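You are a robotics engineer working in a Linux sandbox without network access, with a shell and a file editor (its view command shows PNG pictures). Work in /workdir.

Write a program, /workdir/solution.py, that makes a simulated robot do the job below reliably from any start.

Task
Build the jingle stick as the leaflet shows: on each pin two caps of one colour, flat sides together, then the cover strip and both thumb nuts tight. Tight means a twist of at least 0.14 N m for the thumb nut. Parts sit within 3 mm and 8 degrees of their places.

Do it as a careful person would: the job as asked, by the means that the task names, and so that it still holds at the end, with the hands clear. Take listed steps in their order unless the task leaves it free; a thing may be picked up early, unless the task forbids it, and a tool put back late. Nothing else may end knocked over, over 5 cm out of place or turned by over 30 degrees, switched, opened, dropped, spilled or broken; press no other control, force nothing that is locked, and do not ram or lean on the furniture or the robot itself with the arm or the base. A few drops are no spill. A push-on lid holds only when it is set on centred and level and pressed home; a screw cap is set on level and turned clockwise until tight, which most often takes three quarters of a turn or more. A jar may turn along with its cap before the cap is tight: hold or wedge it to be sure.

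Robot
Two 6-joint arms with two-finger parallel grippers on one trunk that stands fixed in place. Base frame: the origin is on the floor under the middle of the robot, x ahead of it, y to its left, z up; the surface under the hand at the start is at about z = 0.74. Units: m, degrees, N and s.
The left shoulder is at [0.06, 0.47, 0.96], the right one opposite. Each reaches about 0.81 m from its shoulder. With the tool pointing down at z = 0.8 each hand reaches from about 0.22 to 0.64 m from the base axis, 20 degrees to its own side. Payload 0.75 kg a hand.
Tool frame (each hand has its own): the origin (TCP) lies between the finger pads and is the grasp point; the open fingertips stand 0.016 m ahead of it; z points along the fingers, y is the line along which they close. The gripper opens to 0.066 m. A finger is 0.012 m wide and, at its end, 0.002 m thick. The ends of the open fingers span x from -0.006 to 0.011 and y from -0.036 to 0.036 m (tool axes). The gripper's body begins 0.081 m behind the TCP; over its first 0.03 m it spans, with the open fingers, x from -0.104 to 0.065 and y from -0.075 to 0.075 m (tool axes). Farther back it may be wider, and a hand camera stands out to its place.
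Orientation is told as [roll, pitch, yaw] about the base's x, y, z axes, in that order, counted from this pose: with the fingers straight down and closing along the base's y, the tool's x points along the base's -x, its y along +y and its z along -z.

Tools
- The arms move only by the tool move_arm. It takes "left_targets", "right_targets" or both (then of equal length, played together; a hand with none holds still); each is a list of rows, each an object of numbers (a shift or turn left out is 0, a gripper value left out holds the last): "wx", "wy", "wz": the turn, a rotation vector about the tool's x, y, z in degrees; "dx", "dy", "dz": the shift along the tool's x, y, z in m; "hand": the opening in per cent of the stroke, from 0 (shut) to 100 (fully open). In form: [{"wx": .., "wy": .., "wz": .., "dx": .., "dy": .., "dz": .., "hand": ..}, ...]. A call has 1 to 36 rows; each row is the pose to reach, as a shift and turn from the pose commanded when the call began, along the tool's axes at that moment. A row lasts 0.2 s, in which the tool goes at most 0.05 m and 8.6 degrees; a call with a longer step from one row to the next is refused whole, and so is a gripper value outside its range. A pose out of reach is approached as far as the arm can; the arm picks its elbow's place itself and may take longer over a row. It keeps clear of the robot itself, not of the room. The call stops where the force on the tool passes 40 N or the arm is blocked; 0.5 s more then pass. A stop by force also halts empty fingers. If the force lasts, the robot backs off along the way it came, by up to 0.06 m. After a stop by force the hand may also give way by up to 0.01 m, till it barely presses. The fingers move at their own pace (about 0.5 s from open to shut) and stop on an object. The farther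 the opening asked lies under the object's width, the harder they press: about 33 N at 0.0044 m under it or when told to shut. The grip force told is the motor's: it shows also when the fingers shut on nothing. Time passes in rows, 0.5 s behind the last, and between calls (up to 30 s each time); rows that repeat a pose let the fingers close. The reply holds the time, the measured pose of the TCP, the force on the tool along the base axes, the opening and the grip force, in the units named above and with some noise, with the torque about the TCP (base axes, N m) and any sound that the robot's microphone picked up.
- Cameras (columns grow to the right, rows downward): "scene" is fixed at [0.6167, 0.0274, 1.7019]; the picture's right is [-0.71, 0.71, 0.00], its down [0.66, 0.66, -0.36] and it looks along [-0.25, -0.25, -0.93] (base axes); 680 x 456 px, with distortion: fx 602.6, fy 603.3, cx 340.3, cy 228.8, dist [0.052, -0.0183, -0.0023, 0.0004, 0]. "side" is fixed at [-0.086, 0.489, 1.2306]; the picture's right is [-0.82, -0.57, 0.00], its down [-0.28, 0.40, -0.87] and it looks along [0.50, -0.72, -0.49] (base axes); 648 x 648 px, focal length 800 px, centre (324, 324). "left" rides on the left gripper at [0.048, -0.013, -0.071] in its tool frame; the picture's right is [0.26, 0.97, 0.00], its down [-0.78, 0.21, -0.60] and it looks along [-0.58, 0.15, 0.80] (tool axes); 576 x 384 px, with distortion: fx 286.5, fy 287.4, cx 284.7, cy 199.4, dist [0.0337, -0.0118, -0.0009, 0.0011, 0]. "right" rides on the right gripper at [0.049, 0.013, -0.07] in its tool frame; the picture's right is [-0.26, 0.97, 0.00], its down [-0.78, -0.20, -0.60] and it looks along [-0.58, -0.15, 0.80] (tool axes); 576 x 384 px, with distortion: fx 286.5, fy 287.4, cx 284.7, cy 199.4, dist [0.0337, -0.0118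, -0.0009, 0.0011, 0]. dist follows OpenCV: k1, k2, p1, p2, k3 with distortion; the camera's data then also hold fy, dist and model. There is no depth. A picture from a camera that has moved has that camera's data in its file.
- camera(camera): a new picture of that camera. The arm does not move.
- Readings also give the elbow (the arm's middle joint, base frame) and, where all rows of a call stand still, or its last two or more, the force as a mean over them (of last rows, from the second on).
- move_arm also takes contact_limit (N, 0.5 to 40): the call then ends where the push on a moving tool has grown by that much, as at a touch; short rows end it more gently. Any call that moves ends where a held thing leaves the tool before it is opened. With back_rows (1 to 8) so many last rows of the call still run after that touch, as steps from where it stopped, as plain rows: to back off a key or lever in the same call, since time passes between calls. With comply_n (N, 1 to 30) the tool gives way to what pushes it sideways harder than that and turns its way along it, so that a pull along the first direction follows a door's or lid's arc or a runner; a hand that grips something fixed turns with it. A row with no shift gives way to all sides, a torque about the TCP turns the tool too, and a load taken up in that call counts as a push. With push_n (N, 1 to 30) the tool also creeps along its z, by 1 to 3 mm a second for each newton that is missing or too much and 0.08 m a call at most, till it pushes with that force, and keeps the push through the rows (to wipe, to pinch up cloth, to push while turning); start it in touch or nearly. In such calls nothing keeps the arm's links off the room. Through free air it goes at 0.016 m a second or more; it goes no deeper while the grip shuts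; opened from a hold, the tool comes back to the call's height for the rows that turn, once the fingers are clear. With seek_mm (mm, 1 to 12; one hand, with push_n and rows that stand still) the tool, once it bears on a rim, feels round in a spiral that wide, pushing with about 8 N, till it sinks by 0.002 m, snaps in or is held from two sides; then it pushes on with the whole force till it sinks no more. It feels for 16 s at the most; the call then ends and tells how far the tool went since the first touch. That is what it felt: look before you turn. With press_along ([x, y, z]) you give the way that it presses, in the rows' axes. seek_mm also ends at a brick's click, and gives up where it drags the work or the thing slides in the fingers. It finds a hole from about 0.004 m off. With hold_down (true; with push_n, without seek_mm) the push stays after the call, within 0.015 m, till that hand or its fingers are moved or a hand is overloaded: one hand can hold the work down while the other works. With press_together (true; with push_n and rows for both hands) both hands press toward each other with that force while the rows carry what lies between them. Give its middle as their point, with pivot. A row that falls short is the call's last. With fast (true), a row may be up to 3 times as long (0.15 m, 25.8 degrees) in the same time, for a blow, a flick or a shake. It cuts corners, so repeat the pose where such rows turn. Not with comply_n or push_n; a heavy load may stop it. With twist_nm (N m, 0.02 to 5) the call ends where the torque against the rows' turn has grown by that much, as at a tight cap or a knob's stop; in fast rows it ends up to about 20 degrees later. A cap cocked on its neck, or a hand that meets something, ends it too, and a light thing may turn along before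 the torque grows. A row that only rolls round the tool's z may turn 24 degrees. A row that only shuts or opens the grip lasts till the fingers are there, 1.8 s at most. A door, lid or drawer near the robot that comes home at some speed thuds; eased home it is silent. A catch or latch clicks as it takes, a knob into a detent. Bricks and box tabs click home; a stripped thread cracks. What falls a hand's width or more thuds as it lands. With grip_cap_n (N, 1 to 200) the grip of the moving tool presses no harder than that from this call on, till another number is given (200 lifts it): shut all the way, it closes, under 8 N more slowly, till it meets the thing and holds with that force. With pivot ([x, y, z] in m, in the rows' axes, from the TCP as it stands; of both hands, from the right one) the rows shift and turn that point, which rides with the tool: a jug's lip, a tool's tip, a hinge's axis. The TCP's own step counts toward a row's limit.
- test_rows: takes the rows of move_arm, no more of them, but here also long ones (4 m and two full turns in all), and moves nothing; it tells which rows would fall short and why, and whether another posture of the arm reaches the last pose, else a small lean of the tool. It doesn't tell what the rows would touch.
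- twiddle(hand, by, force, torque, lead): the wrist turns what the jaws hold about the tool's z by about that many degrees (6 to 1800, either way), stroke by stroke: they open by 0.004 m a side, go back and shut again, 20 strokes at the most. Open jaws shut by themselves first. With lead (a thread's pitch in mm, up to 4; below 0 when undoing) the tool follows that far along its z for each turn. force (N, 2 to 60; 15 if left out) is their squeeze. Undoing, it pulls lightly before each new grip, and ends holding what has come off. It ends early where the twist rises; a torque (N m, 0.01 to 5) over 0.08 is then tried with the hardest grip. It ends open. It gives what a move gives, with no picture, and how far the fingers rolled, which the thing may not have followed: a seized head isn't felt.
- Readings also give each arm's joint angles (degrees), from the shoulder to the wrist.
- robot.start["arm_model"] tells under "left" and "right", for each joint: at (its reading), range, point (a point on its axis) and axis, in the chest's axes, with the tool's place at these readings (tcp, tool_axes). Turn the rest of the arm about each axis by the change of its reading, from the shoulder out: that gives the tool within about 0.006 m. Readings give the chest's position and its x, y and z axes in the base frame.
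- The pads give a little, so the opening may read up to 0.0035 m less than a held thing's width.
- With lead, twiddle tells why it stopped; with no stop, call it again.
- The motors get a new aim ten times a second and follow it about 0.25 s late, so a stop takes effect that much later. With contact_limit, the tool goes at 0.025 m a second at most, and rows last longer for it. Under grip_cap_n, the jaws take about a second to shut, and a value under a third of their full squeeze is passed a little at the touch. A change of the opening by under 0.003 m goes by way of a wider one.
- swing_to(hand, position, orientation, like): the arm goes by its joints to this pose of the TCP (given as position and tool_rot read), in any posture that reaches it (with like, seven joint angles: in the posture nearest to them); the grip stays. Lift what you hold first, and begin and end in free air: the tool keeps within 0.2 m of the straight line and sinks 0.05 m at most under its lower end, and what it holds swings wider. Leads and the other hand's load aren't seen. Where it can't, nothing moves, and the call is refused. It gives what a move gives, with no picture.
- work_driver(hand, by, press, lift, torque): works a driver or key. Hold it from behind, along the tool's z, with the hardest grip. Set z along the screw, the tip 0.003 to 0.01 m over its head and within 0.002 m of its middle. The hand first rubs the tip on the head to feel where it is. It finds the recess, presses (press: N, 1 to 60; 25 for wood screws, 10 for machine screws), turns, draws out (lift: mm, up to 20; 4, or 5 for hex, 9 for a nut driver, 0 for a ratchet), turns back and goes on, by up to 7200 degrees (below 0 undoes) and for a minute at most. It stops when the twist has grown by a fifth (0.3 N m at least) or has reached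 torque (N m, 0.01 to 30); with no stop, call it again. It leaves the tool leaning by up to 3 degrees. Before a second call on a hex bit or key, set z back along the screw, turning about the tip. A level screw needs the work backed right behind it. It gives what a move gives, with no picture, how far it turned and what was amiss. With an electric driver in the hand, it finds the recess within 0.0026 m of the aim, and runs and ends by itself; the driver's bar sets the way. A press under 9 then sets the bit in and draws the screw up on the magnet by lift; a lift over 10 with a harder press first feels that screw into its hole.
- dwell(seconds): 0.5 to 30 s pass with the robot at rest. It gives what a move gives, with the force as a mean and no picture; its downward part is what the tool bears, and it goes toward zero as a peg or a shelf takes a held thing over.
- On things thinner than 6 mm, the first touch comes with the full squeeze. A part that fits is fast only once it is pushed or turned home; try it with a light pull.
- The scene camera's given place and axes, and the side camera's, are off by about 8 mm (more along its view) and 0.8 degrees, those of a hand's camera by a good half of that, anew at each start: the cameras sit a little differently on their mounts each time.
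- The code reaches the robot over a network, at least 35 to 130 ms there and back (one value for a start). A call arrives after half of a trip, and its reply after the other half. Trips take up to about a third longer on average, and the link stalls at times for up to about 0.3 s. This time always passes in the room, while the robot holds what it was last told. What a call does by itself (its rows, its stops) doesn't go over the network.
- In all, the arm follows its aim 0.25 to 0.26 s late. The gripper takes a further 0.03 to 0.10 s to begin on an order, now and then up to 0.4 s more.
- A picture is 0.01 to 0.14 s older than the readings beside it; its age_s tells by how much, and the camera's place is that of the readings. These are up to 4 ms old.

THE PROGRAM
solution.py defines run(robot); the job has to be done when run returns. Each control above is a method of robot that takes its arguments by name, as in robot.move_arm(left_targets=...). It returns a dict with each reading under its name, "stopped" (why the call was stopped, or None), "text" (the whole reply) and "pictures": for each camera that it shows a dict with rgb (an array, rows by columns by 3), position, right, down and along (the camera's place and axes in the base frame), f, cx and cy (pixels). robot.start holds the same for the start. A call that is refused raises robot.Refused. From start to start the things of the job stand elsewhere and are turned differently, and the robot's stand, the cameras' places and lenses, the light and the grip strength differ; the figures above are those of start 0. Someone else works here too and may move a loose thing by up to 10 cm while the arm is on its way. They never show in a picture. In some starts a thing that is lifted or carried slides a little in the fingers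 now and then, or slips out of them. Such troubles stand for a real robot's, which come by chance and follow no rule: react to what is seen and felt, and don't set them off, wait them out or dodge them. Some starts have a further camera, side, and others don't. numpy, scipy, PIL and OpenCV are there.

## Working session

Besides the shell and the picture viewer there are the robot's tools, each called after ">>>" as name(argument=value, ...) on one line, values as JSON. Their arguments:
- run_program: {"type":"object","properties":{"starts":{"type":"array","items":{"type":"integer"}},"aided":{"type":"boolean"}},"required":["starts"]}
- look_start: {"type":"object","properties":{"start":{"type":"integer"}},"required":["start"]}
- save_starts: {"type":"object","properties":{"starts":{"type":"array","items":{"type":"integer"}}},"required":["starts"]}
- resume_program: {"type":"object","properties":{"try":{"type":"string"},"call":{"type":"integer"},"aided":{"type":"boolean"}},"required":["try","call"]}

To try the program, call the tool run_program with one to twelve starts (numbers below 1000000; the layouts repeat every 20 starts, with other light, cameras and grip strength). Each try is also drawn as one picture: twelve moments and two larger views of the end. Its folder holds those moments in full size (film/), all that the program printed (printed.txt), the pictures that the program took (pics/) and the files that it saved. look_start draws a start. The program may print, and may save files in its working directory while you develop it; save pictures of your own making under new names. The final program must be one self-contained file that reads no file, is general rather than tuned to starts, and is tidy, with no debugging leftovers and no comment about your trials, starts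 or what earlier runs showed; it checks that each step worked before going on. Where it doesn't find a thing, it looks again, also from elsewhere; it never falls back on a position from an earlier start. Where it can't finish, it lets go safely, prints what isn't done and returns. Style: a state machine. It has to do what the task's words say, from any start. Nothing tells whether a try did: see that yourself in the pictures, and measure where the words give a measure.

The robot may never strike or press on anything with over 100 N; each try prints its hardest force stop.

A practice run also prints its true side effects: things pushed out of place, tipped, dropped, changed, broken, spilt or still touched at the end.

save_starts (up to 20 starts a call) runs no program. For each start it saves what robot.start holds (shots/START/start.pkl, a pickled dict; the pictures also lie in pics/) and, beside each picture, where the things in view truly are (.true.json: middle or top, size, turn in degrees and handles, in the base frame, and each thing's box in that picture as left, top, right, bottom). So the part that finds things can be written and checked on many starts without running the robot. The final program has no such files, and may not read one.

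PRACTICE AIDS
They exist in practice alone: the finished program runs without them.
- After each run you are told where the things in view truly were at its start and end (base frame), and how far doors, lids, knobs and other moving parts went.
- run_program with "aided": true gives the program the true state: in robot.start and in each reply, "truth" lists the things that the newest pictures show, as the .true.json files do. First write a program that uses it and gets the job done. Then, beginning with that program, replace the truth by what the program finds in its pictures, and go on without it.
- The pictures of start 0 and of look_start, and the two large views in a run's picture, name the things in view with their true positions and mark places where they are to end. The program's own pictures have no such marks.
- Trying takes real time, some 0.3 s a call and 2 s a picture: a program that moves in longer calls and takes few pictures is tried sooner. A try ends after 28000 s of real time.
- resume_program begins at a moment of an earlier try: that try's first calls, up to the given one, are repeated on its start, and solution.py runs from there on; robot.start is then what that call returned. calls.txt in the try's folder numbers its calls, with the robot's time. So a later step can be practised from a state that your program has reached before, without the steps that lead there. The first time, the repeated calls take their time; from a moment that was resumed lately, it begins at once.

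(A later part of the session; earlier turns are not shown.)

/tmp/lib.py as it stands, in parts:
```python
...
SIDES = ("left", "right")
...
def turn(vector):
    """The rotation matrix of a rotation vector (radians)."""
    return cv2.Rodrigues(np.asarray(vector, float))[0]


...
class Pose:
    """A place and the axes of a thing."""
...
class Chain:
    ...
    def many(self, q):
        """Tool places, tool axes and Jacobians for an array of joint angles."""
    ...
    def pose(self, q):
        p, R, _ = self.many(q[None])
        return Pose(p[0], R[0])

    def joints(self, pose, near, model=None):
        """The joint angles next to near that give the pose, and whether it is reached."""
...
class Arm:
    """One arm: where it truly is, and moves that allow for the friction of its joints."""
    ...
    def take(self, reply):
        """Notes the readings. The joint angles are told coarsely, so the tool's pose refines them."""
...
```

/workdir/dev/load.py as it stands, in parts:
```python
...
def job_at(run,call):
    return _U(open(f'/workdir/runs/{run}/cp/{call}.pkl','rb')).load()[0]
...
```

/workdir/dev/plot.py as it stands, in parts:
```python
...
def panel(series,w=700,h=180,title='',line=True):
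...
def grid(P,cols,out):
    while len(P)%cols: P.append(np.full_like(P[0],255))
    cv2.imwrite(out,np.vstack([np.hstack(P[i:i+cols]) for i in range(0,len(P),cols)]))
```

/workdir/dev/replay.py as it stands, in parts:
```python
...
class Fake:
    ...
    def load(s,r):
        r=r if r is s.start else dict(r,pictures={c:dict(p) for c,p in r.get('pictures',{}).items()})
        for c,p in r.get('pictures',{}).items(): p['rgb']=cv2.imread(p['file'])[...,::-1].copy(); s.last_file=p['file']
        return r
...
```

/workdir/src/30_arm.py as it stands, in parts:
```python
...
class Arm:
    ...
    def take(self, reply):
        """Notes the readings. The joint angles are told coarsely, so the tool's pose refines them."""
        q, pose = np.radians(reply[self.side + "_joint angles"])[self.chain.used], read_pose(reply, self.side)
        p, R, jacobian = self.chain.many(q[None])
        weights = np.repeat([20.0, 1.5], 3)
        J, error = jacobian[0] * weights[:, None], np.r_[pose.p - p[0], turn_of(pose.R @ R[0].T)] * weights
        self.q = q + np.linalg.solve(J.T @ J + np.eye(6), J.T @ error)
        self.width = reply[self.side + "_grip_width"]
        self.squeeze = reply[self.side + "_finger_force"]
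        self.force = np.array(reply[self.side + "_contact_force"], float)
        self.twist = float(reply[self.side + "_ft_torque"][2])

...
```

```bash
cd /workdir && cat dev/jointlog.py dev/tr.sh dev/ed.py dev/load.py; dev/tr.sh 022_start3 125 170
```

```text
"""jointlog.py RUN side a b"""
import sys; sys.path.insert(0,'/workdir/dev')
from load import *
def jointlog(run,side):
    st,log=pickle.load(open(f'/workdir/runs/{run}/log.pkl','rb')); base=eval(open(f'/workdir/runs/{run}/resume.txt').read())
    arm=job_at(base[0],base[1]).arms[SIDES.index(side)] if base else Arm(Fake('/workdir/runs/'+run),side)
    aim=arm.aim.copy(); out=[]; import os
    for i,(n,k,r) in enumerate(log):
        c=i+1+(base[1] if base else 0)
        if n=='move_arm' and 'refused' not in r:
            rows=k.get(side+'_targets'); start=arm.chain.pose(aim); path=[aim]
            for l in rows or []:
                P=start@Pose([l.get(x,0) for x in('dx','dy','dz')],turn(np.radians([l.get(x,0) for x in('wx','wy','wz')])))
                aim=arm.chain.joints(P,aim)[0]; path.append(aim)
            arm.take(r)
            out.append(dict(call=c,t=r['time'],rows=len(rows or []),aim=aim,edge=path[-2] if len(path)>2 else aim,q=arm.q.copy(),F=arm.force,p=np.array(r[side+'_position'])))
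            if r['stopped'] and rows: aim=arm.q.copy()
    return out
if __name__=='__main__':
    L=jointlog(sys.argv[1],sys.argv[2]); a,b=map(int,sys.argv[3:5]); f=lambda x:' '.join('%5.2f'%v for v in np.degrees(x)[:5])
    first=True
    for p,e in zip(L,L[1:]):
        if a<=e['call']<=b and e['rows']:
            if first: print('q',np.degrees(e['q'])); first=False
            print(e['call'],'%2d'%e['rows'],'dq',f(e['q']-p['q']),'| edge-q',f(e['edge']-e['q']),'| rest-q',f(e['aim']-e['q']),'| dp',(e['p']-p['p'])*1e3,e['F'])
#!/bin/sh
# tr.sh RUN from to [regex]
awk -v a=$2 -v b=$3 '$1>=a && $1<=b' /workdir/runs/$1/trace.txt | grep -E "${4:-.}" | sed 's/\.0000//g' | cut -c1-${W:-200}
def sub(path, old, new, count=1):
    path = path if '/' in path else __import__('glob').glob('/workdir/src/%s*.py' % path)[0]
    s=open(path).read(); assert s.count(old)>=1, (path, old); open(path,'w').write(s.replace(old,new,count))
def between(path, a, b, new):
    path = path if '/' in path else __import__('glob').glob('/workdir/src/%s*.py' % path)[0]
    s=open(path).read(); i=s.index(a); j=s.index(b,i); open(path,'w').write(s[:i]+new+s[j:])
import sys,json; sys.path.insert(0,'/workdir/dev')
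from replay import *
G=lib(); globals().update(G)
def survey(run):
    """All hand views of a run, calibrated."""
    f=Fake(run); arms={s:Arm(f,s) for s in SIDES}; views=[]
    for n,k,r in f.log:
        if n=='camera':
            if k['camera'] in SIDES:
                r=f.load(r); a=arms[k['camera']]; v=View(r['pictures'][a.side],a.cast,a); v.raw=r['pictures'][a.side]['rgb']; v.file=f.last_file; views.append(v)
        elif 'refused' not in r:
            for a in arms.values(): a.take(r)
    return f,arms,views
def zoom(view,centre,half,k,curves=(),img=None):
    c=view.pixels(np.array(centre)); h=int(half*view.scale(np.array(centre))); n=k
    s=n/(2*h+1); xs,ys=np.meshgrid((np.arange(n)+.5)/s-h-.5+c[0],(np.arange(n)+.5)/s-h-.5+c[1])
    im=cv2.remap(view.raw if img is None else img,xs.astype(np.float32),ys.astype(np.float32),cv2.INTER_CUBIC)
    for pts in curves:
        uv=(view.pixels(pts)-c+h+.5)*s-.5
        for p in uv:
            if np.abs(p).max()<1e4: cv2.circle(im,tuple(np.round(p*16).astype(int)),10,(255,0,255),-1,cv2.LINE_AA,4)
    return im
def ring(c,r,n=24):
    a=np.arange(n)*2*np.pi/n; return np.array(c)+r*np.stack([np.cos(a),np.sin(a),0*a],1)
def sheet(ims,cols,out):
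    while len(ims)%cols: ims.append(ims[0]*0)
    cv2.imwrite(out,np.vstack([np.hstack(ims[i:i+cols]) for i in range(0,len(ims),cols)])[...,::-1])
import pickle as _pk
class _U(_pk.Unpickler):
    def persistent_load(s,k): return None if k=='robot' else G[k]
G['checkpoint']=lambda *a:None
def job_at(run,call):
    return _U(open(f'/workdir/runs/{run}/cp/{call}.pkl','rb')).load()[0]
def view_at(run,call,job):
    """The view taken by call number `call` of a run."""
    f=Fake('/workdir/runs/'+run); base=eval(open(f'/workdir/runs/{run}/resume.txt').read()); base=base[1] if base else 0
    arms={a.side:a for a in job.arms}
    for n,k,r in f.log[:call-base]:
        if n!='camera' and 'refused' not in r:
            for a in job.arms: a.take(r)
    n,k,r=f.log[call-base-1]; assert n=='camera',n
    r=f.load(r); a=arms[k['camera']]; v=View(r['pictures'][a.side],a.cast,a); v.raw=r['pictures'][a.side]['rgb']; v.file=f.last_file
    return v
def overlay(view,fits=(),s=2,gain=1.0,frame=None):
    im=cv2.resize(np.clip(view.raw*gain,0,255).astype(np.uint8),None,fx=s,fy=s,interpolation=cv2.INTER_CUBIC)
    cs,_=cv2.findContours(cv2.resize((view.free>0.5).astype(np.uint8),None,fx=s,fy=s,interpolation=0),cv2.RETR_LIST,cv2.CHAIN_APPROX_NONE)
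    cv2.drawContours(im,cs,-1,(0,255,255),1)
    for F in fits:
        e=F.sightings[-1]; uv=view.pixels(((frame@F.pose) if frame else F.pose).at(e['points']))
        for p,ok,sh,m,n in zip(uv,e['found'],e['shown'],e['miss'],e['noise']):
            if sh: cv2.circle(im,tuple(np.round(((p+.5)*s-.5)*16).astype(int)),18,(0,255,0) if ok and abs(m)<2.5*n else (255,0,255),-1,cv2.LINE_AA,4)
    return im
def save(im,f='/workdir/v/a.png'): cv2.imwrite(f,im[...,::-1])
126 == check_seat yellow cap the lower yellow cap
129 measure paddle [0.3878 0.0163 0.7488] moved [0.20 0.30 -0.41] -0.0429 lean 0.1193 [83 0 0 0 18 12 28 36] [85 0 0 0 20 14 28 36] [0.04 0.06]
129 measure yellow cap [0.3898 0.0385 0.7649] moved [0.98 0.28 0.19] 0 lean 1.10 [65 13] [65 20] [0.08 0.05]
129 seated [-0.32 0.96 0.19] 0
129 == choose yellow cap the lower yellow cap
129 == fetch yellow cap the lower green cap
129 == pick green cap the lower green cap
130 grip right 45 0 0.0702 None
132 measure green cap [0.2899 -0.2496 0.7600] moved [-0.44 -0.95 -0.74] 0 lean 0.97 [65 20] [65 20] [0.94 0.55]
134 measure green cap [0.2904 -0.2490 0.7585] moved [0.47 0.60 -1.49] 0 lean 0.7168 [65 20] [65 20] [0.36 0.19]
136 grasp miss [0.06 -0.09 0.55] [0.50 0.40 0.30]
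137 width 0.0306 28.5
139 costs 110.5 105.1
139 in hand [1.96 -0.26 8.07] slid [-0.41 -0.26 -0.71] [1.44 -1.04 0.00] [50 20] [57 20] 0.0306 27.9
139 == place green cap the lower green cap
141 costs 88.9 95.5
141 in hand [2.23 -0.19 7.78] slid [0.27 0.07 -0.29] [0.60 -0.45 0.00] [52 20] [57 20] 0.0306 27.6
141 measure paddle [0.3875 0.0164 0.7495] moved [-0.2780 0.1332 0.7096] -0.0217 lean 0.1832 [51 0 0 0 0 19 0 0 0] [54 0 0 0 0 20 0 0 0] [0.15 0.09]
155 thread False [-11.3 7.82 2.93] [-8.30 -10.4 0.50]
156 costs 125.2 125.8
156 in hand [2.31 -0.16 7.63] slid [0.08 0.03 -0.15] [0.25 0.00 0.00] [48 20] [57 20] 0.0306 28.3
159 costs 144.3 146.3
159 in hand [2.43 -0.14 7.49] slid [0.11 0.03 -0.14] [0.05 0.02 -0.00] [46 20] [57 20] 0.0306 28
159 measure paddle [0.3876 0.0161 0.7494] moved [0.03 -0.27 -0.05] -0.0703 lean 0.1679 [55 0 0 0 3 18 0 0 5] [57 0 0 0 4 20 0 0 12] [0.12 0.09]
166 thread True [-2.50 1.41 -6.88] [-4.20 -5 -0.30]
167 costs 116.8 101.1
167 in hand [2.51 -0.18 7.32] slid [0.08 -0.04 -0.17] [-0.72 0.07 -0.00] [51 18] [57 20] 0.0306 28.3
168 down miss [2.24 3.29 -0.20] [1.40 0.10 -0.60]
170 == check_seat green cap the lower green cap
```

```bash
cd /workdir && python3 dev/jointlog.py 022_start3 right 134 168; grep -c . runs/022_start3/calls.txt; grep -n "thread" runs/022_start*/trace.txt | cut -c1-150
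```

```text
q [ 44.72  18.51 126.5   -2.6   35.1    2.5 ]
135  4 dq -0.41  2.52 -0.24  0.85 -2.58 | edge-q -0.23  0.88 -0.64 -0.33  0.31 | rest-q -0.07  0.35 -0.15 -0.40  0.41 | dp [  2.3   2.1 -13.5] [ 0.1  0.8 -0.5]
136  6 dq  0.02  2.25  0.10 -0.29 -1.78 | edge-q -0.09  0.70  0.45 -0.35  0.05 | rest-q -0.09  0.18 -0.04 -0.28  0.16 | dp [ -1.2  -1.5 -13. ] [0.5 0.4 0.3]
137  1 dq  0.00 -0.03  0.05  0.25 -0.07 | edge-q -0.09  0.21 -0.09 -0.52  0.23 | rest-q -0.09  0.21 -0.09 -0.52  0.23 | dp [-0.4  0.3  0. ] [-1.3  0.   0.6]
138  7 dq -0.01 -4.48 -0.74  0.07  5.10 | edge-q -0.07 -0.58 -0.25 -0.36  0.38 | rest-q -0.07 -0.05  0.26 -0.36  0.27 | dp [ 1.8  1.  27.6] [ 3.5  2.2 -1. ]
140 13 dq 10.29 40.07 -77.20  1.15 39.34 | edge-q  0.08  0.61 -0.41  0.17 -0.11 | rest-q -0.08  0.05 -0.87  0.11  0.00 | dp [ 93.  234.7   4.8] [-5.5 -7.5  0.2]
142  4 dq -0.13  0.96 -1.61  1.03 -0.48 | edge-q -0.35  0.75 -0.74  0.14 -0.14 | rest-q -0.19  0.19 -0.40  0.07 -0.04 | dp [ 2.   6.8 -1.6] [-5.4 -7.5  0.2]
143  6 dq -0.01  1.08 -1.01 -0.03  0.17 | edge-q -0.15  0.11  0.56 -0.23 -0.96 | rest-q -0.15 -0.45  0.56 -0.16 -0.85 | dp [ 0.8  0.8 -5.7] [-3.6 -4.2 -0.5]
144  5 dq  0.01  0.00 -0.37 -0.46 -0.46 | edge-q -0.17 -0.27 -0.08  0.10  0.07 | rest-q -0.17 -0.27 -0.08  0.17 -0.04 | dp [3.1 1.9 1.8] [ 0.1 -0.5 -0.9]
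145  5 dq -0.02  0.03 -0.55  0.28  1.05 | edge-q -0.14 -0.30  0.09  0.13 -0.24 | rest-q -0.14 -0.30  0.09  0.05 -0.35 | dp [-1.3 -0.5  2.5] [-5.5 -7.  -0.1]
146  5 dq -0.01  0.47 -1.33  0.11  0.88 | edge-q -0.15  0.13  0.88 -0.05 -0.71 | rest-q -0.15 -0.43  0.88 -0.05 -0.82 | dp [0.8 1.7 2. ] [-3.3 -5.   0.7]
147  6 dq -0.02  0.41 -0.75 -0.09  0.43 | edge-q -0.13  0.26  0.30  0.04 -0.27 | rest-q -0.13 -0.30  0.30  0.10 -0.38 | dp [ 0.9  0.3 -0.3] [-0.1 -1.5  0.1]
148  4 dq -0.01  0.15 -0.03  0.07  0.47 | edge-q -0.14  0.53 -0.42  0.02  0.14 | rest-q -0.14 -0.03 -0.42  0.02  0.04 | dp [-1.2 -1.5 -1.3] [-3.6 -5.3  0.3]
149  6 dq -0.01  0.27 -0.48  0.15  0.81 | edge-q -0.14  0.49  0.03 -0.06 -0.29 | rest-q -0.14 -0.07  0.03 -0.06 -0.40 | dp [-1.1 -0.9 -0.2] [-4.8 -6.6  0.2]
150  5 dq -0.01  0.87 -1.49 -0.00  0.60 | edge-q -0.15 -0.10  1.04 -0.07 -0.66 | rest-q -0.15 -0.67  1.04 -0.00 -0.77 | dp [ 1.4  1.8 -1.2] [-5.1 -7.2  0.7]
151  5 dq  0.04  0.01 -1.29 -0.06  0.62 | edge-q -0.19 -0.50  0.84 -0.06 -0.27 | rest-q -0.19 -0.50  0.84  0.00 -0.37 | dp [1.9 3.  6.4] [-2.7 -3.3  0.8]
152  7 dq -0.01  0.74 -0.97 -0.28  1.58 | edge-q -0.15  0.10  0.52  0.09 -0.53 | rest-q -0.15 -0.46  0.52  0.15 -0.64 | dp [-1.  -3.3 -2.3] [-5.3 -8.   0.4]
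153  5 dq -0.04  1.83 -1.32  0.19  0.11 | edge-q -0.12 -0.05  0.87 -0.08 -0.69 | rest-q -0.12 -0.61  0.87 -0.08 -0.69 | dp [ -0.1   0.3 -11.8] [-3.  -4.8  0.5]
154  5 dq -0.03  0.41 -0.76  0.09 -0.48 | edge-q -0.13  0.09  0.31  0.03 -0.10 | rest-q -0.13 -0.47  0.31  0.03 -0.10 | dp [ 2.2  3.1 -0.5] [6.8 9.9 1.5]
155  5 dq -0.01  0.38 -1.59  0.04  0.59 | edge-q -0.14  0.15  1.14  0.07 -1.17 | rest-q -0.14 -0.41  1.14  0.07 -1.17 | dp [2.2 3.1 4.2] [ -8.3 -10.4   0.5]
157  4 dq -0.01 -0.09 -1.35  0.19  0.67 | edge-q -0.15 -1.52  0.07 -0.08 -0.02 | rest-q -0.15 -0.95  0.39 -0.08 -0.13 | dp [1.6 3.3 7.8] [ 0.7  1.2 -2.3]
158  6 dq -0.23 -6.86 12.70  0.21 -6.14 | edge-q -0.16 -0.44  0.90  0.07 -0.40 | rest-q  0.01 -1.07  0.58  0.01 -0.29 | dp [ -8.  -14.    4.7] [ 8.6 11.3 -2.3]
160  5 dq  0.00 -0.07  1.70  0.06 -1.52 | edge-q  0.26  0.04  0.12 -0.02 -0.12 | rest-q  0.09 -0.55 -0.25 -0.02 -0.01 | dp [-1.7 -2.  -7.9] [-0.2  0.4 -0.8]
161  6 dq  0.00  0.03 -0.32  0.18 -0.82 | edge-q  0.05  0.24  0.28  0.21 -0.50 | rest-q  0.05 -0.35  0.28  0.16 -0.39 | dp [2.  3.9 1.2] [-0.4  0.3  0. ]
162  6 dq -0.00 -0.01 -0.03  0.16 -0.16 | edge-q  0.05  0.65 -0.01  0.08 -0.14 | rest-q  0.05  0.06 -0.01  0.03 -0.14 | dp [0.  0.9 0.3] [0.6 0.9 0.9]
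163  6 dq  0.00  0.71 -0.35  0.10  0.34 | edge-q  0.05  0.31  0.31 -0.05 -0.33 | rest-q  0.05 -0.28  0.31 -0.05 -0.44 | dp [-1.2 -1.  -5.3] [-1.2 -0.3  0.4]
164  5 dq  0.01  0.03 -0.38 -0.20  0.38 | edge-q  0.04 -0.26  0.34  0.04 -0.48 | rest-q  0.04 -0.26  0.34  0.09 -0.58 | dp [0.7 0.  1.6] [-2.6 -3.6 -0.8]
165  5 dq -0.01  1.14 -0.27  0.11 -0.44 | edge-q  0.06  0.40  0.22 -0.03 -0.08 | rest-q  0.06 -0.19  0.22 -0.03 -0.08 | dp [ -0.6  -0.3 -10.1] [-1.3 -1.4 -0.3]
166  5 dq -0.01  0.36 -0.22 -0.00 -0.17 | edge-q  0.06  0.19  0.18  0.08 -0.35 | rest-q  0.06 -0.40  0.18  0.08 -0.35 | dp [ 0.4  0.4 -2.5] [-4.2 -5.  -0.3]
168  4 dq  0.00 -0.03  0.49  0.04 -1.02 | edge-q  0.05 -1.55  1.54  0.04 -0.64 | rest-q  0.05 -0.96  1.17  0.04 -0.55 | dp [ 0.6  1.1 -2.2] [ 1.4  0.1 -0.6]
891
runs/022_start1/trace.txt:43:97 thread True [-1.14 -0.62 -4.94] [1.30 -3 -0.40]
runs/022_start1/trace.txt:65:121 thread True [1.64 -0.60 -4.85] [-0.80 -0.70 -0.10]
runs/022_start1/trace.txt:87:151 thread True [-1.72 -0.48 -6.74] [-2.70 7.50 -0.40]
runs/022_start1/trace.txt:109:174 thread True [1.30 -0.39 -5.63] [-2.50 -3.50 0.10]
runs/022_start1/trace.txt:131:197 thread True [1.88 -1.07 -5.39] [-0.80 -1.60 -0.30]
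runs/022_start1/trace.txt:153:220 thread True [1.99 -1.03 -5.97] [-1.30 -0.70 -0.10]
runs/022_start1/trace.txt:175:245 thread True [-0.81 0.28 -4.75] [-1.40 2.40 -0.20]
runs/022_start1/trace.txt:197:267 thread True [0.42 -1.44 -4.94] [0.20 1 -0.50]
runs/022_start1/trace.txt:221:295 thread False [-1.80 0.76 0.23] [-2.90 -4.90 15.9]
runs/022_start1/trace.txt:229:304 thread True [1.60 -0.67 -5.24] [-1 -0.60 -1.30]
runs/022_start1/trace.txt:237:315 thread False [-0.89 1.57 0.77] [-1.90 -4.90 16.7]
runs/022_start1/trace.txt:245:333 thread True [0.14 -0.67 -4.59] [-1.40 -2 -1.90]
runs/022_start1/trace.txt:253:342 thread True [1.97 -0.75 -4.58] [0 -0.90 -0.50]
runs/022_start1/trace.txt:261:353 thread False [-2.17 1.47 -0.09] [-2.70 -2.30 14.9]
runs/022_start1/trace.txt:269:364 thread True [1.92 -1.46 -5.80] [-0.80 -1.20 -1.30]
runs/022_start1/trace.txt:298:396 thread True [0.81 -0.95 -2.44] [-0.60 -0.40 -0.40]
runs/022_start13/trace.txt:29:72 thread True [0.39 1.89 -5.60] [-0.30 0.60 0.20]
runs/022_start13/trace.txt:51:101 thread True [1.29 1.04 -6.29] [3 3.90 -0.60]
runs/022_start13/trace.txt:73:124 thread True [-1.53 -0.90 -7.12] [-3.60 5 -0.10]
runs/022_start13/trace.txt:95:153 thread False [-5.71 3.10 0.70] [-5.80 -8.70 5]
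runs/022_start13/trace.txt:101:163 thread True [0.17 -0.15 -6.45] [0.90 1.60 -0.10]
runs/022_start13/trace.txt:123:185 thread True [-1.76 2.06 -6.21] [-1.80 -3.30 -0.90]
runs/022_start13/trace.txt:147:206 thread True [0.17 0.48 -4.84] [-0.50 -1.30 1.10]
runs/022_start13/trace.txt:169:230 thread True [2.05 -0.57 -6.53] [-3 -4.20 0.30]
runs/022_start13/trace.txt:191:262 thread True [-2.00 -3.15 -9.87] [3.30 -4.80 -2.20]
runs/022_start13/trace.txt:215:287 thread True [0.37 -0.60 -5.18] [3.20 -4.80 -0.10]
runs/022_start13/trace.txt:239:318 thread False [4.69 3.37 2.73] [-1.70 2.10 9.50]
runs/022_start13/trace.txt:247:328 thread True [-3.80 -2.78 -8.19] [1.70 -2.10 0.20]
runs/022_start13/trace.txt:293:394 thread False [0.66 0.79 -1.24] [-0.20 -1.10 2.50]
runs/022_start3/trace.txt:29:72 thread True [-1.11 -1.20 -5.22] [-3.70 3.70 0.90]
runs/022_start3/trace.txt:51:101 thread True [1.11 0.22 -5.50] [-3.60 -5.40 -0.60]
runs/022_start3/trace.txt:73:122 thread True [-1.58 -0.37 -4.66] [-4.10 4.30 0.40]
runs/022_start3/trace.txt:95:155 thread False [-11.3 7.82 2.93] [-8.30 -10.4 0.50]
runs/022_start3/trace.txt:101:166 thread True [-2.50 1.41 -6.88] [-4.20 -5 -0.30]
runs/022_start3/trace.txt:123:193 thread True [-0.14 0.34 -4.84] [2 3.10 -0.80]
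runs/022_start3/trace.txt:145:222 thread True [-3.26 1.99 -4.94] [-3.60 -6.20 -0.40]
runs/022_start3/trace.txt:167:244 thread True [-0.99 -0.68 -6.45] [-6.40 8 1.20]
runs/022_start3/trace.txt:189:280 thread True [-6.99 -5.23 -6.58] [1.80 -1.30 0.90]
runs/022_start3/trace.txt:213:320 thread False [2.40 2.02 1.91] [-4.40 6.60 6.80]
runs/022_start3/trace.txt:221:340 thread False [2.66 2.70 1.78] [-5.80 7.50 4.40]
runs/022_start3/trace.txt:229:357 thread False [3.17 2.31 1.06] [-2.10 2.90 4.80]
runs/022_start3/trace.txt:237:376 thread True [-0.91 -1.05 -7.67] [-1.10 0.10 -2.10]
runs/022_start3/trace.txt:312:474 thread True [-0.78 0.03 -1.96] [1.60 -1.60 -1.50]
runs/022_start3/trace.txt:363:547 thread True [0.55 -1.25 -2.08] [-4.20 -5.40 -0.90]
```

```bash
cd /workdir && cat > dev/an14.py <<'E'
import sys; sys.path.insert(0,'/workdir/dev')
from load import *
np.set_printoptions(precision=2,suppress=True,linewidth=200)
def jl(run,side):
    st,log=pickle.load(open(f'/workdir/runs/{run}/log.pkl','rb')); base=eval(open(f'/workdir/runs/{run}/resume.txt').read())
    arm=job_at(base[0],base[1]).arms[SIDES.index(side)] if base else Arm(Fake('/workdir/runs/'+run),side)
    aim=arm.aim.copy(); out=[]
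    for i,(n,k,r) in enumerate(log):
        c=i+1+(base[1] if base else 0)
        if 'refused' in r or side+'_position' not in r: continue
        rows=k.get(side+'_targets') if n=='move_arm' else None
        start=arm.chain.pose(aim); path=[aim]
        for l in rows or []:
            P=start@Pose([l.get(x,0) for x in('dx','dy','dz')],turn(np.radians([l.get(x,0) for x in('wx','wy','wz')])))
            aim=arm.chain.joints(P,aim)[0]; path.append(aim)
        arm.take(r)
        J=arm.chain.many(arm.q[None])[2][0]
        tau=-J.T@np.r_[r[side+'_contact_force'],r[side+'_ft_torque']]
        out.append(dict(call=c,t=r['time'],rows=len(rows or []),aim=aim,path=np.array(path),q=arm.q.copy(),tau=tau,name=n,w=arm.width,stopped=r['stopped']))
        if r['stopped'] and rows: aim=arm.q.copy()
    return out
if __name__=='__main__':
    L=jl(sys.argv[1],sys.argv[2]); a,b=map(int,sys.argv[3:5]); f=lambda x:' '.join('%5.2f'%v for v in x)
    for p,e in zip(L,L[1:]):
        if a<=e['call']<=b: print(e['call'],'%2d'%e['rows'],'dq',f(np.degrees(e['q']-p['q'])[:5]),'| rest-q',f(np.degrees(e['aim']-e['q'])[:5]),'| tau',f(e['tau']))
E
python3 dev/an14.py 022_start3 right 131 170; python3 -c "
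import pickle
st,log=pickle.load(open('runs/022_start3/log.pkl','rb'))
print(log[149][2]['text']); print(log[149][1]); print(log[140][2].keys())"
```

```text
131 14 dq 51.05 18.45 17.95 -1.12 -36.47 | rest-q -0.12  0.27  0.01 -0.38  0.07 | tau  0.04 -0.16  0.03  0.02  0.13 -0.02
133  7 dq -0.63  9.92 -4.19  0.09 -5.30 | rest-q -0.21  0.40 -0.34  0.02  0.22 | tau -0.14 -0.30 -0.83 -0.11 -0.39 -0.05
135  4 dq -0.41  2.52 -0.24  0.85 -2.58 | rest-q -0.07  0.35 -0.15 -0.40  0.41 | tau -0.18 -0.10  0.15 -0.00  0.08  0.02
136  6 dq  0.02  2.25  0.10 -0.29 -1.78 | rest-q -0.09  0.18 -0.04 -0.28  0.16 | tau -0.01  0.17  0.29  0.02  0.08  0.03
137  1 dq  0.00 -0.03  0.05  0.25 -0.07 | rest-q -0.09  0.21 -0.09 -0.52  0.23 | tau -0.26  0.00 -0.34 -0.14 -0.19 -0.03
138  7 dq -0.01 -4.48 -0.74  0.07  5.10 | rest-q -0.07 -0.05  0.26 -0.36  0.27 | tau  0.26  0.29  1.52  0.12  0.75  0.01
140 13 dq 10.29 40.07 -77.20  1.15 39.34 | rest-q -0.08  0.05 -0.87  0.11  0.00 | tau -0.04 -1.34 -2.48 -0.04 -1.82 -0.03
142  4 dq -0.13  0.96 -1.61  1.03 -0.48 | rest-q -0.19  0.19 -0.40  0.07 -0.04 | tau  0.01 -1.30 -2.39 -0.04 -1.76 -0.06
143  6 dq -0.01  1.08 -1.01 -0.03  0.17 | rest-q -0.15 -0.45  0.56 -0.16 -0.85 | tau -0.30 -1.28 -1.73 -0.12 -1.17  0.01
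144  5 dq  0.01  0.00 -0.37 -0.46 -0.46 | rest-q -0.17 -0.27 -0.08  0.17 -0.04 | tau  0.13 -0.64 -0.42  0.07 -0.13  0.08
145  5 dq -0.02  0.03 -0.55  0.28  1.05 | rest-q -0.14 -0.30  0.09  0.05 -0.35 | tau -0.20 -1.43 -2.34 -0.06 -1.69 -0.05
146  5 dq -0.01  0.47 -1.33  0.11  0.88 | rest-q -0.15 -0.43  0.88 -0.05 -0.82 | tau  0.16 -0.66 -1.49  0.06 -1.30 -0.05
147  6 dq -0.02  0.41 -0.75 -0.09  0.43 | rest-q -0.13 -0.30  0.30  0.10 -0.38 | tau  0.45 -0.17 -0.33  0.12 -0.28  0.00
148  4 dq -0.01  0.15 -0.03  0.07  0.47 | rest-q -0.14 -0.03 -0.42  0.02  0.04 | tau  0.09 -0.81 -1.55  0.07 -1.22 -0.02
149  6 dq -0.01  0.27 -0.48  0.15  0.81 | rest-q -0.14 -0.07  0.03 -0.06 -0.40 | tau -0.01 -1.19 -2.06  0.00 -1.60 -0.05
150  5 dq -0.01  0.87 -1.49 -0.00  0.60 | rest-q -0.15 -0.67  1.04 -0.00 -0.77 | tau  0.04 -1.17 -2.21 -0.04 -1.88 -0.04
151  5 dq  0.04  0.01 -1.29 -0.06  0.62 | rest-q -0.19 -0.50  0.84  0.00 -0.37 | tau -0.16 -0.17 -0.81 -0.08 -0.82 -0.01
152  7 dq -0.01  0.74 -0.97 -0.28  1.58 | rest-q -0.15 -0.46  0.52  0.15 -0.64 | tau  0.11 -1.25 -2.25  0.05 -1.86  0.07
153  5 dq -0.04  1.83 -1.32  0.19  0.11 | rest-q -0.12 -0.61  0.87 -0.08 -0.69 | tau  0.25 -0.67 -1.28  0.10 -1.11 -0.06
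154  5 dq -0.03  0.41 -0.76  0.09 -0.48 | rest-q -0.13 -0.47  0.31  0.03 -0.10 | tau -0.08  2.81  3.33  0.00  2.24 -0.03
155  5 dq -0.01  0.38 -1.59  0.04  0.59 | rest-q -0.14 -0.41  1.14  0.07 -1.17 | tau -0.38 -1.91 -3.09 -0.16 -2.61 -0.05
157  4 dq -0.01 -0.09 -1.35  0.19  0.67 | rest-q -0.15 -0.95  0.39 -0.08 -0.13 | tau -0.06 -1.06 -0.27 -0.05  0.36 -0.01
158  6 dq -0.23 -6.86 12.70  0.21 -6.14 | rest-q  0.01 -1.07  0.58  0.01 -0.29 | tau  0.31  0.83  3.10  0.06  2.78 -0.06
160  5 dq  0.00 -0.07  1.70  0.06 -1.52 | rest-q  0.09 -0.55 -0.25 -0.02 -0.01 | tau -0.19 -0.48 -0.23 -0.05 -0.02 -0.03
161  6 dq  0.00  0.03 -0.32  0.18 -0.82 | rest-q  0.05 -0.35  0.28  0.16 -0.39 | tau -0.33 -0.07 -0.07 -0.06 -0.07  0.04
162  6 dq -0.00 -0.01 -0.03  0.16 -0.16 | rest-q  0.05  0.06 -0.01  0.03 -0.14 | tau -0.04  0.65  0.52 -0.04  0.18  0.02
163  6 dq  0.00  0.71 -0.35  0.10  0.34 | rest-q  0.05 -0.28  0.31 -0.05 -0.44 | tau -0.46  0.04 -0.17 -0.13 -0.22 -0.00
164  5 dq  0.01  0.03 -0.38 -0.20  0.38 | rest-q  0.04 -0.26  0.34  0.09 -0.58 | tau -0.03 -1.29 -1.55  0.00 -0.98  0.01
165  5 dq -0.01  1.14 -0.27  0.11 -0.44 | rest-q  0.06 -0.19  0.22 -0.03 -0.08 | tau -0.12 -0.43 -0.54 -0.09 -0.30 -0.02
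166  5 dq -0.01  0.36 -0.22 -0.00 -0.17 | rest-q  0.06 -0.40  0.18  0.08 -0.35 | tau -0.34 -1.31 -1.90 -0.08 -1.28  0.03
168  4 dq  0.00 -0.03  0.49  0.04 -1.02 | rest-q  0.05 -0.96  1.17  0.04 -0.55 | tau  0.58 -0.10  0.16  0.18  0.26  0.04
169  1 dq  0.01 -0.05  0.19 -0.05 -0.41 | rest-q  0.04 -0.92  0.98  0.09 -0.13 | tau  0.50  1.59  2.72  0.22  1.95 -0.00
170 10 dq  0.02 -3.51 -1.43 -0.02  5.22 | rest-q  0.04 -0.70  0.14  0.04 -0.27 | tau  0.41  0.12  1.00  0.14  0.95  0.06
time: 265.7
left_position: [0.3477, 0.4963, 1.0118]
left_tool_rot: [-0.2, -1.2, -2.1]
left_contact_force: [0.2, -0.7, -0.3]
left_ft_torque: [0.0, 0.0, 0.05]
left_grip_width: 0.066
left_finger_force: 0.0
left_joint angles: [-5.5, -13.2, 0.0, 113.6, 0.3, 78.4, -7.7]
left_elbow: [0.05, 0.469, 1.266]
right_position: [0.3923, -0.0012, 0.7955]
right_tool_rot: [-1.1, 2.6, 39.3]
right_contact_force: [-5.1, -7.2, 0.7]
right_ft_torque: [-0.08, 0.09, -0.04]
right_grip_width: 0.0306
right_finger_force: 27.8
right_joint angles: [54.8, 60.5, 0.0, 41.1, -0.4, 81.2, 15.5]
right_elbow: [0.227, -0.2327, 1.056]
right joints allow a turn about the tool's z of: [160.0, -190.0]
chest position: [0.0001, 0.0, 0.96]
chest axes: [[1.0, 0.0, 0.0], [0.0, 1.0, 0.0], [0.0, 0.0, 1.0]]
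{'right_targets': [{'dx': -0.0035338656006580482, 'dy': 0.0033499137256913225, 'dz': -0.002674993912901935, 'wx': -0.9743746753783308, 'wy': -0.8890766686363227, 'wz': 0.17314916651415552}, {'dx': -0.0035338656006580482, 'dy': 0.0033499137256913225, 'dz': -0.002674993912901935, 'wx': -0.9743746753783302, 'wy': -0.8890766686363222, 'wz': 0.17314916651415682}, {'dx': 0.001057837216763835, 'dy': -0.00042612597484659176, 'dz': 0.005956232030926434, 'wx': 0.19473678581824175, 'wy': 0.6638721231388375, 'wz': 0.041619930981123515}, {'dx': 0.001057837216763835, 'dy': -0.00042612597484659176, 'dz': 0.005956232030926434, 'wx': 0.19473678581824147, 'wy': 0.6638721231388383, 'wz': 0.04161993098112437}, {'dx': -0.0006002265869323731, 'dy': 0.0002090631239975438, 'dz': 0.00028008652770006304, 'wx': -0.042498262566902166, 'wy': 0.03517520616735429, 'wz': 0.05641610673822572}]}
dict_keys(['stopped', 'text', 'taken', 'pictures'])
```

```bash
cd /workdir && cat > dev/an15.py <<'E'
import sys; sys.path.insert(0,'/workdir/dev')
from an14 import *
rec=[]
for run in ['022_start1','022_start3','022_start13','020_start13']:
  for side in SIDES:
    L=[e for e in jl(run,side) if e['rows']]
    for pp,p,e in zip(L,L[1:],L[2:]):
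        if e['stopped'] or p['stopped'] or pp['stopped']: continue
        path=np.degrees(e['path']); size=np.abs(path-path[0]).max()
        rec.append(dict(run=run,side=side,call=e['call'],q=np.degrees(e['q']),size=size,psize=np.abs(np.degrees(p['path']-p['path'][0])).max(),rows=e['rows'],
           err=np.degrees(e['aim']-e['q']),perr=np.degrees(p['aim']-p['q']),pperr=np.degrees(pp['aim']-pp['q']),net=path[-1]-path[0],last=path[-1]-path[-2],dq=np.degrees(e['q']-p['q']),tau=e['tau'],ptau=p['tau']))
pickle.dump(rec,open('dev/rec15.pkl','wb'))
S=[r for r in rec if 0.05<r['size']<3 and r['rows']>2]
print(len(S))
for lo,hi in[(25,40),(40,50),(50,65),(65,90),(90,140)]:
    T=[r for r in S if lo<r['q'][2]<=hi]
    if len(T)<5: continue
    d=np.array([r['err']-r['perr'] for r in T]); dp=np.array([r['perr']-r['pperr'] for r in T])
    print(lo,hi,len(T),'mean',d.mean(0),'sd',d.std(0),'auto',np.array([np.corrcoef(d[:,k],dp[:,k])[0,1] for k in range(6)]),'c35 %.2f c25 %.2f'%(np.corrcoef(d[:,2],d[:,4])[0,1],np.corrcoef(d[:,1],d[:,4])[0,1]))
E
python3 dev/an15.py
```

```text
525
25 40 7 mean [ 0.   -0.1   0.01 -0.01  0.04  0.  ] sd [0.03 0.26 0.58 0.13 0.64 0.04] auto [-0.18 -0.59 -0.69 -0.58 -0.87 -0.18] c35 -0.87 c25 -0.27
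40 50 116 mean [ 0.01 -0.02  0.03 -0.    0.02 -0.  ] sd [0.06 0.29 0.4  0.14 0.39 0.11] auto [-0.21 -0.11 -0.28 -0.13 -0.36 -0.14] c35 -0.69 c25 0.11
50 65 113 mean [ 0.   -0.    0.06  0.   -0.03 -0.01] sd [0.07 0.29 0.34 0.12 0.37 0.18] auto [-0.52 -0.18 -0.37 -0.26 -0.41 -0.08] c35 -0.65 c25 0.10
65 90 105 mean [-0.   -0.01  0.04  0.   -0.01  0.01] sd [0.06 0.16 0.22 0.14 0.28 0.17] auto [-0.1  -0.22 -0.27 -0.22 -0.33 -0.25] c35 -0.51 c25 0.29
90 140 170 mean [ 0.01 -0.01  0.04  0.01 -0.01  0.01] sd [0.09 0.29 0.22 0.28 0.26 0.37] auto [-0.17  0.02 -0.46 -0.4  -0.43 -0.31] c35 -0.54 c25 -0.34
```

```bash
cd /workdir && sed -i "s/tau=-J.T@np.r_\[r\[side+'_contact_force'\],r\[side+'_ft_torque'\]\]/P=arm.chain.pose(arm.q); F=np.array(r[side+'_contact_force']); tau=-J.T@np.r_[F,np.cross(-0.2*P.R[:,2],F)]; tau[3:]=(-J.T@np.r_[0,0,0,r[side+'_ft_torque']])[3:]/" dev/an14.py && python3 dev/an14.py 022_start3 right 131 170 && python3 dev/an15.py >/dev/null && cat > dev/an16.py <<'E'
import sys; sys.path.insert(0,'/workdir/dev')
import pickle,numpy as np
from plot import *
import inspect; print(inspect.getsource(panel)[:600]); print(inspect.getsource(grid)[:300])
E
python3 dev/an16.py
```

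```text
131 14 dq 51.05 18.45 17.95 -1.12 -36.47 | rest-q -0.12  0.27  0.01 -0.38  0.07 | tau  0.02 -0.29 -0.11  0.01  0.06 -0.02
133  7 dq -0.63  9.92 -4.19  0.09 -5.30 | rest-q -0.21  0.40 -0.34  0.02  0.22 | tau -0.21  0.10 -0.44 -0.02 -0.02 -0.05
135  4 dq -0.41  2.52 -0.24  0.85 -2.58 | rest-q -0.07  0.35 -0.15 -0.40  0.41 | tau -0.16 -0.17  0.07  0.05 -0.05  0.02
136  6 dq  0.02  2.25  0.10 -0.29 -1.78 | rest-q -0.09  0.18 -0.04 -0.28  0.16 | tau  0.02  0.09  0.21  0.01 -0.05  0.03
137  1 dq  0.00 -0.03  0.05  0.25 -0.07 | rest-q -0.09  0.21 -0.09 -0.52  0.23 | tau -0.30  0.20 -0.14 -0.03 -0.01 -0.03
138  7 dq -0.01 -4.48 -0.74  0.07  5.10 | rest-q -0.07 -0.05  0.26 -0.36  0.27 | tau  0.29 -0.46  0.77 -0.01 -0.06  0.01
140 13 dq 10.29 40.07 -77.20  1.15 39.34 | rest-q -0.08  0.05 -0.87  0.11  0.00 | tau -0.12  0.48 -0.66  0.01  0.04 -0.03
142  4 dq -0.13  0.96 -1.61  1.03 -0.48 | rest-q -0.19  0.19 -0.40  0.07 -0.04 | tau -0.06  0.46 -0.63 -0.01  0.09 -0.06
143  6 dq -0.01  1.08 -1.01 -0.03  0.17 | rest-q -0.15 -0.45  0.56 -0.16 -0.85 | tau -0.30 -0.11 -0.56 -0.02 -0.08  0.01
144  5 dq  0.01  0.00 -0.37 -0.46 -0.46 | rest-q -0.17 -0.27 -0.08  0.17 -0.04 | tau  0.21 -0.51 -0.29  0.00 -0.06  0.08
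145  5 dq -0.02  0.03 -0.55  0.28  1.05 | rest-q -0.14 -0.30  0.09  0.05 -0.35 | tau -0.27  0.27 -0.65  0.04  0.08 -0.05
146  5 dq -0.01  0.47 -1.33  0.11  0.88 | rest-q -0.15 -0.43  0.88 -0.05 -0.82 | tau  0.10  0.64 -0.19  0.02 -0.10 -0.05
147  6 dq -0.02  0.41 -0.75 -0.09  0.43 | rest-q -0.13 -0.30  0.30  0.10 -0.38 | tau  0.45  0.11 -0.05 -0.03 -0.02  0.00
148  4 dq -0.01  0.15 -0.03  0.07  0.47 | rest-q -0.14 -0.03 -0.42  0.02  0.04 | tau  0.06  0.41 -0.33  0.05  0.06 -0.02
149  6 dq -0.01  0.27 -0.48  0.15  0.81 | rest-q -0.14 -0.07  0.03 -0.06 -0.40 | tau -0.07  0.41 -0.46  0.03  0.03 -0.05
150  5 dq -0.01  0.87 -1.49 -0.00  0.60 | rest-q -0.15 -0.67  1.04 -0.00 -0.77 | tau -0.01  0.72 -0.33 -0.03 -0.12 -0.04
151  5 dq  0.04  0.01 -1.29 -0.06  0.62 | rest-q -0.19 -0.50  0.84  0.00 -0.37 | tau -0.18  0.65  0.01 -0.02  0.04 -0.01
152  7 dq -0.01  0.74 -0.97 -0.28  1.58 | rest-q -0.15 -0.46  0.52  0.15 -0.64 | tau  0.16  0.61 -0.39 -0.01  0.06  0.07
153  5 dq -0.04  1.83 -1.32  0.19  0.11 | rest-q -0.12 -0.61  0.87 -0.08 -0.69 | tau  0.19  0.45 -0.16  0.03  0.02 -0.06
154  5 dq -0.03  0.41 -0.76  0.09 -0.48 | rest-q -0.13 -0.47  0.31  0.03 -0.10 | tau -0.09  0.56  1.08  0.03 -0.14 -0.03
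155  5 dq -0.01  0.38 -1.59  0.04  0.59 | rest-q -0.14 -0.41  1.14  0.07 -1.17 | tau -0.46  0.71 -0.48 -0.00  0.04 -0.05
157  4 dq -0.01 -0.09 -1.35  0.19  0.67 | rest-q -0.15 -0.95  0.39 -0.08 -0.13 | tau -0.07 -1.42 -0.63 -0.03  0.07 -0.01
158  6 dq -0.23 -6.86 12.70  0.21 -6.14 | rest-q  0.01 -1.07  0.58  0.01 -0.29 | tau  0.26 -1.95  0.32 -0.03 -0.07 -0.06
160  5 dq  0.00 -0.07  1.70  0.06 -1.52 | rest-q  0.09 -0.55 -0.25 -0.02 -0.01 | tau -0.23 -0.47 -0.22  0.02 -0.06 -0.03
161  6 dq  0.00  0.03 -0.32  0.18 -0.82 | rest-q  0.05 -0.35  0.28  0.16 -0.39 | tau -0.29 -0.00  0.00  0.03 -0.07  0.04
162  6 dq -0.00 -0.01 -0.03  0.16 -0.16 | rest-q  0.05  0.06 -0.01  0.03 -0.14 | tau -0.02  0.48  0.34 -0.03 -0.04  0.02
163  6 dq  0.00  0.71 -0.35  0.10  0.34 | rest-q  0.05 -0.28  0.31 -0.05 -0.44 | tau -0.46  0.26  0.04  0.03 -0.03 -0.00
164  5 dq  0.01  0.03 -0.38 -0.20  0.38 | rest-q  0.04 -0.26  0.34  0.09 -0.58 | tau -0.02 -0.31 -0.57  0.01 -0.09  0.01
165  5 dq -0.01  1.14 -0.27  0.11 -0.44 | rest-q  0.06 -0.19  0.22 -0.03 -0.08 | tau -0.14 -0.13 -0.24 -0.05  0.08 -0.02
166  5 dq -0.01  0.36 -0.22 -0.00 -0.17 | rest-q  0.06 -0.40  0.18  0.08 -0.35 | tau -0.30 -0.03 -0.62  0.02  0.02  0.03
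168  4 dq  0.00 -0.03  0.49  0.04 -1.02 | rest-q  0.05 -0.96  1.17  0.04 -0.55 | tau  0.62 -0.36 -0.10 -0.03  0.08  0.04
169  1 dq  0.01 -0.05  0.19 -0.05 -0.41 | rest-q  0.04 -0.92  0.98  0.09 -0.13 | tau  0.49 -0.36  0.77  0.06 -0.09 -0.00
170 10 dq  0.02 -3.51 -1.43 -0.02  5.22 | rest-q  0.04 -0.70  0.14  0.04 -0.27 | tau  0.47 -0.84  0.05 -0.02 -0.10  0.06
def panel(series,w=700,h=180,title='',line=True):
    im=np.full((h,w,3),255,np.uint8)
    S=[(np.arange(len(s)),np.asarray(s)) if not isinstance(s,tuple) else (np.asarray(s[0]),np.asarray(s[1])) for s in series]
    xs=np.concatenate([s[0] for s in S]); ys=np.concatenate([s[1] for s in S])
    x0,x1,y0,y1=xs.min(),xs.max(),ys.min(),ys.max()
    f=lambda x,y:(int(45+(x-x0)/(x1-x0+1e-9)*(w-55)),int(h-15-(y-y0)/(y1-y0+1e-9)*(h-30)))
    for y in np.linspace(y0,y1,5):
        cv2.line(im,f(x0,y),f(x1,y),(220,220,220)); cv2.putText(im,'%.3g'%y,(0,f(x0,y)[1]+3),0,0.35,(0,0,0))
    for x in np.linsp
def grid(P,cols,out):
    while len(P)%cols: P.append(np.full_like(P[0],255))
    cv2.imwrite(out,np.vstack([np.hstack(P[i:i+cols]) for i in range(0,len(P),cols)]))
```

```bash
cd /workdir && cat > dev/an16.py <<'E'
import sys; sys.path.insert(0,'/workdir/dev')
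import pickle,numpy as np
from plot import *
rec=pickle.load(open('dev/rec15.pkl','rb'))
P=[]
for lo,hi in [(25,60),(60,140)]:
  S=[r for r in rec if r['size']<8 and lo<r['q'][2]<hi]
  N=[r for r in rec if r['size']<0.01 and lo<r['q'][2]<hi]
  for k in range(5):
    x=np.array([(r['err']-r['perr'])[k] for r in S]); y=np.array([(r['tau']-r['ptau'])[k] for r in S])
    xn=np.array([(r['err']-r['perr'])[k] for r in N]); yn=np.array([(r['tau']-r['ptau'])[k] for r in N])
    print(lo,k+1,'corr %.2f slope %.2f'%(np.corrcoef(x,y)[0,1],np.polyfit(x,y,1)[0]),'null corr %.2f slope %.2f sd %.2f'%(np.corrcoef(xn,yn)[0,1],np.polyfit(xn,yn,1)[0],yn.std()), 'tau sd %.2f mean %.2f'%(np.std([r['tau'][k] for r in S]),np.mean([r['tau'][k] for r in S])))
    lim=np.percentile(np.abs(y),98); P.append(panel([(np.clip(x,-1.5,1.5),np.clip(y,-lim,lim)),(np.clip(xn,-1.5,1.5),np.clip(yn,-lim,lim))],w=300,h=300,title='j%d %d'%(k+1,lo),line=False))
grid(P,5,'v/a.png')
E
python3 dev/an16.py
```

```text
25 1 corr 0.12 slope 0.64 null corr 0.41 slope 10.70 sd 0.42 tau sd 0.31 mean -0.04
25 2 corr 0.67 slope 2.16 null corr -0.02 slope -0.46 sd 0.67 tau sd 1.09 mean -0.15
25 3 corr 0.12 slope 0.21 null corr -0.28 slope -1.98 sd 0.69 tau sd 0.59 mean -0.04
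25 4 corr 0.11 slope 0.04 null corr -0.05 slope -0.03 sd 0.06 tau sd 0.04 mean -0.00
25 5 corr -0.09 slope -0.03 null corr -0.15 slope -0.07 sd 0.11 tau sd 0.08 mean -0.02
60 1 corr 0.15 slope 0.60 null corr -0.04 slope -0.68 sd 0.27 tau sd 0.25 mean -0.03
60 2 corr 0.74 slope 2.48 null corr 0.20 slope 5.33 sd 0.52 tau sd 1.26 mean 0.02
60 3 corr 0.39 slope 1.00 null corr -0.01 slope -0.12 sd 0.48 tau sd 0.64 mean -0.06
60 4 corr 0.14 slope 0.02 null corr 0.15 slope 0.02 sd 0.05 tau sd 0.06 mean 0.00
60 5 corr 0.02 slope 0.01 null corr -0.13 slope -0.08 sd 0.10 tau sd 0.08 mean -0.01
```

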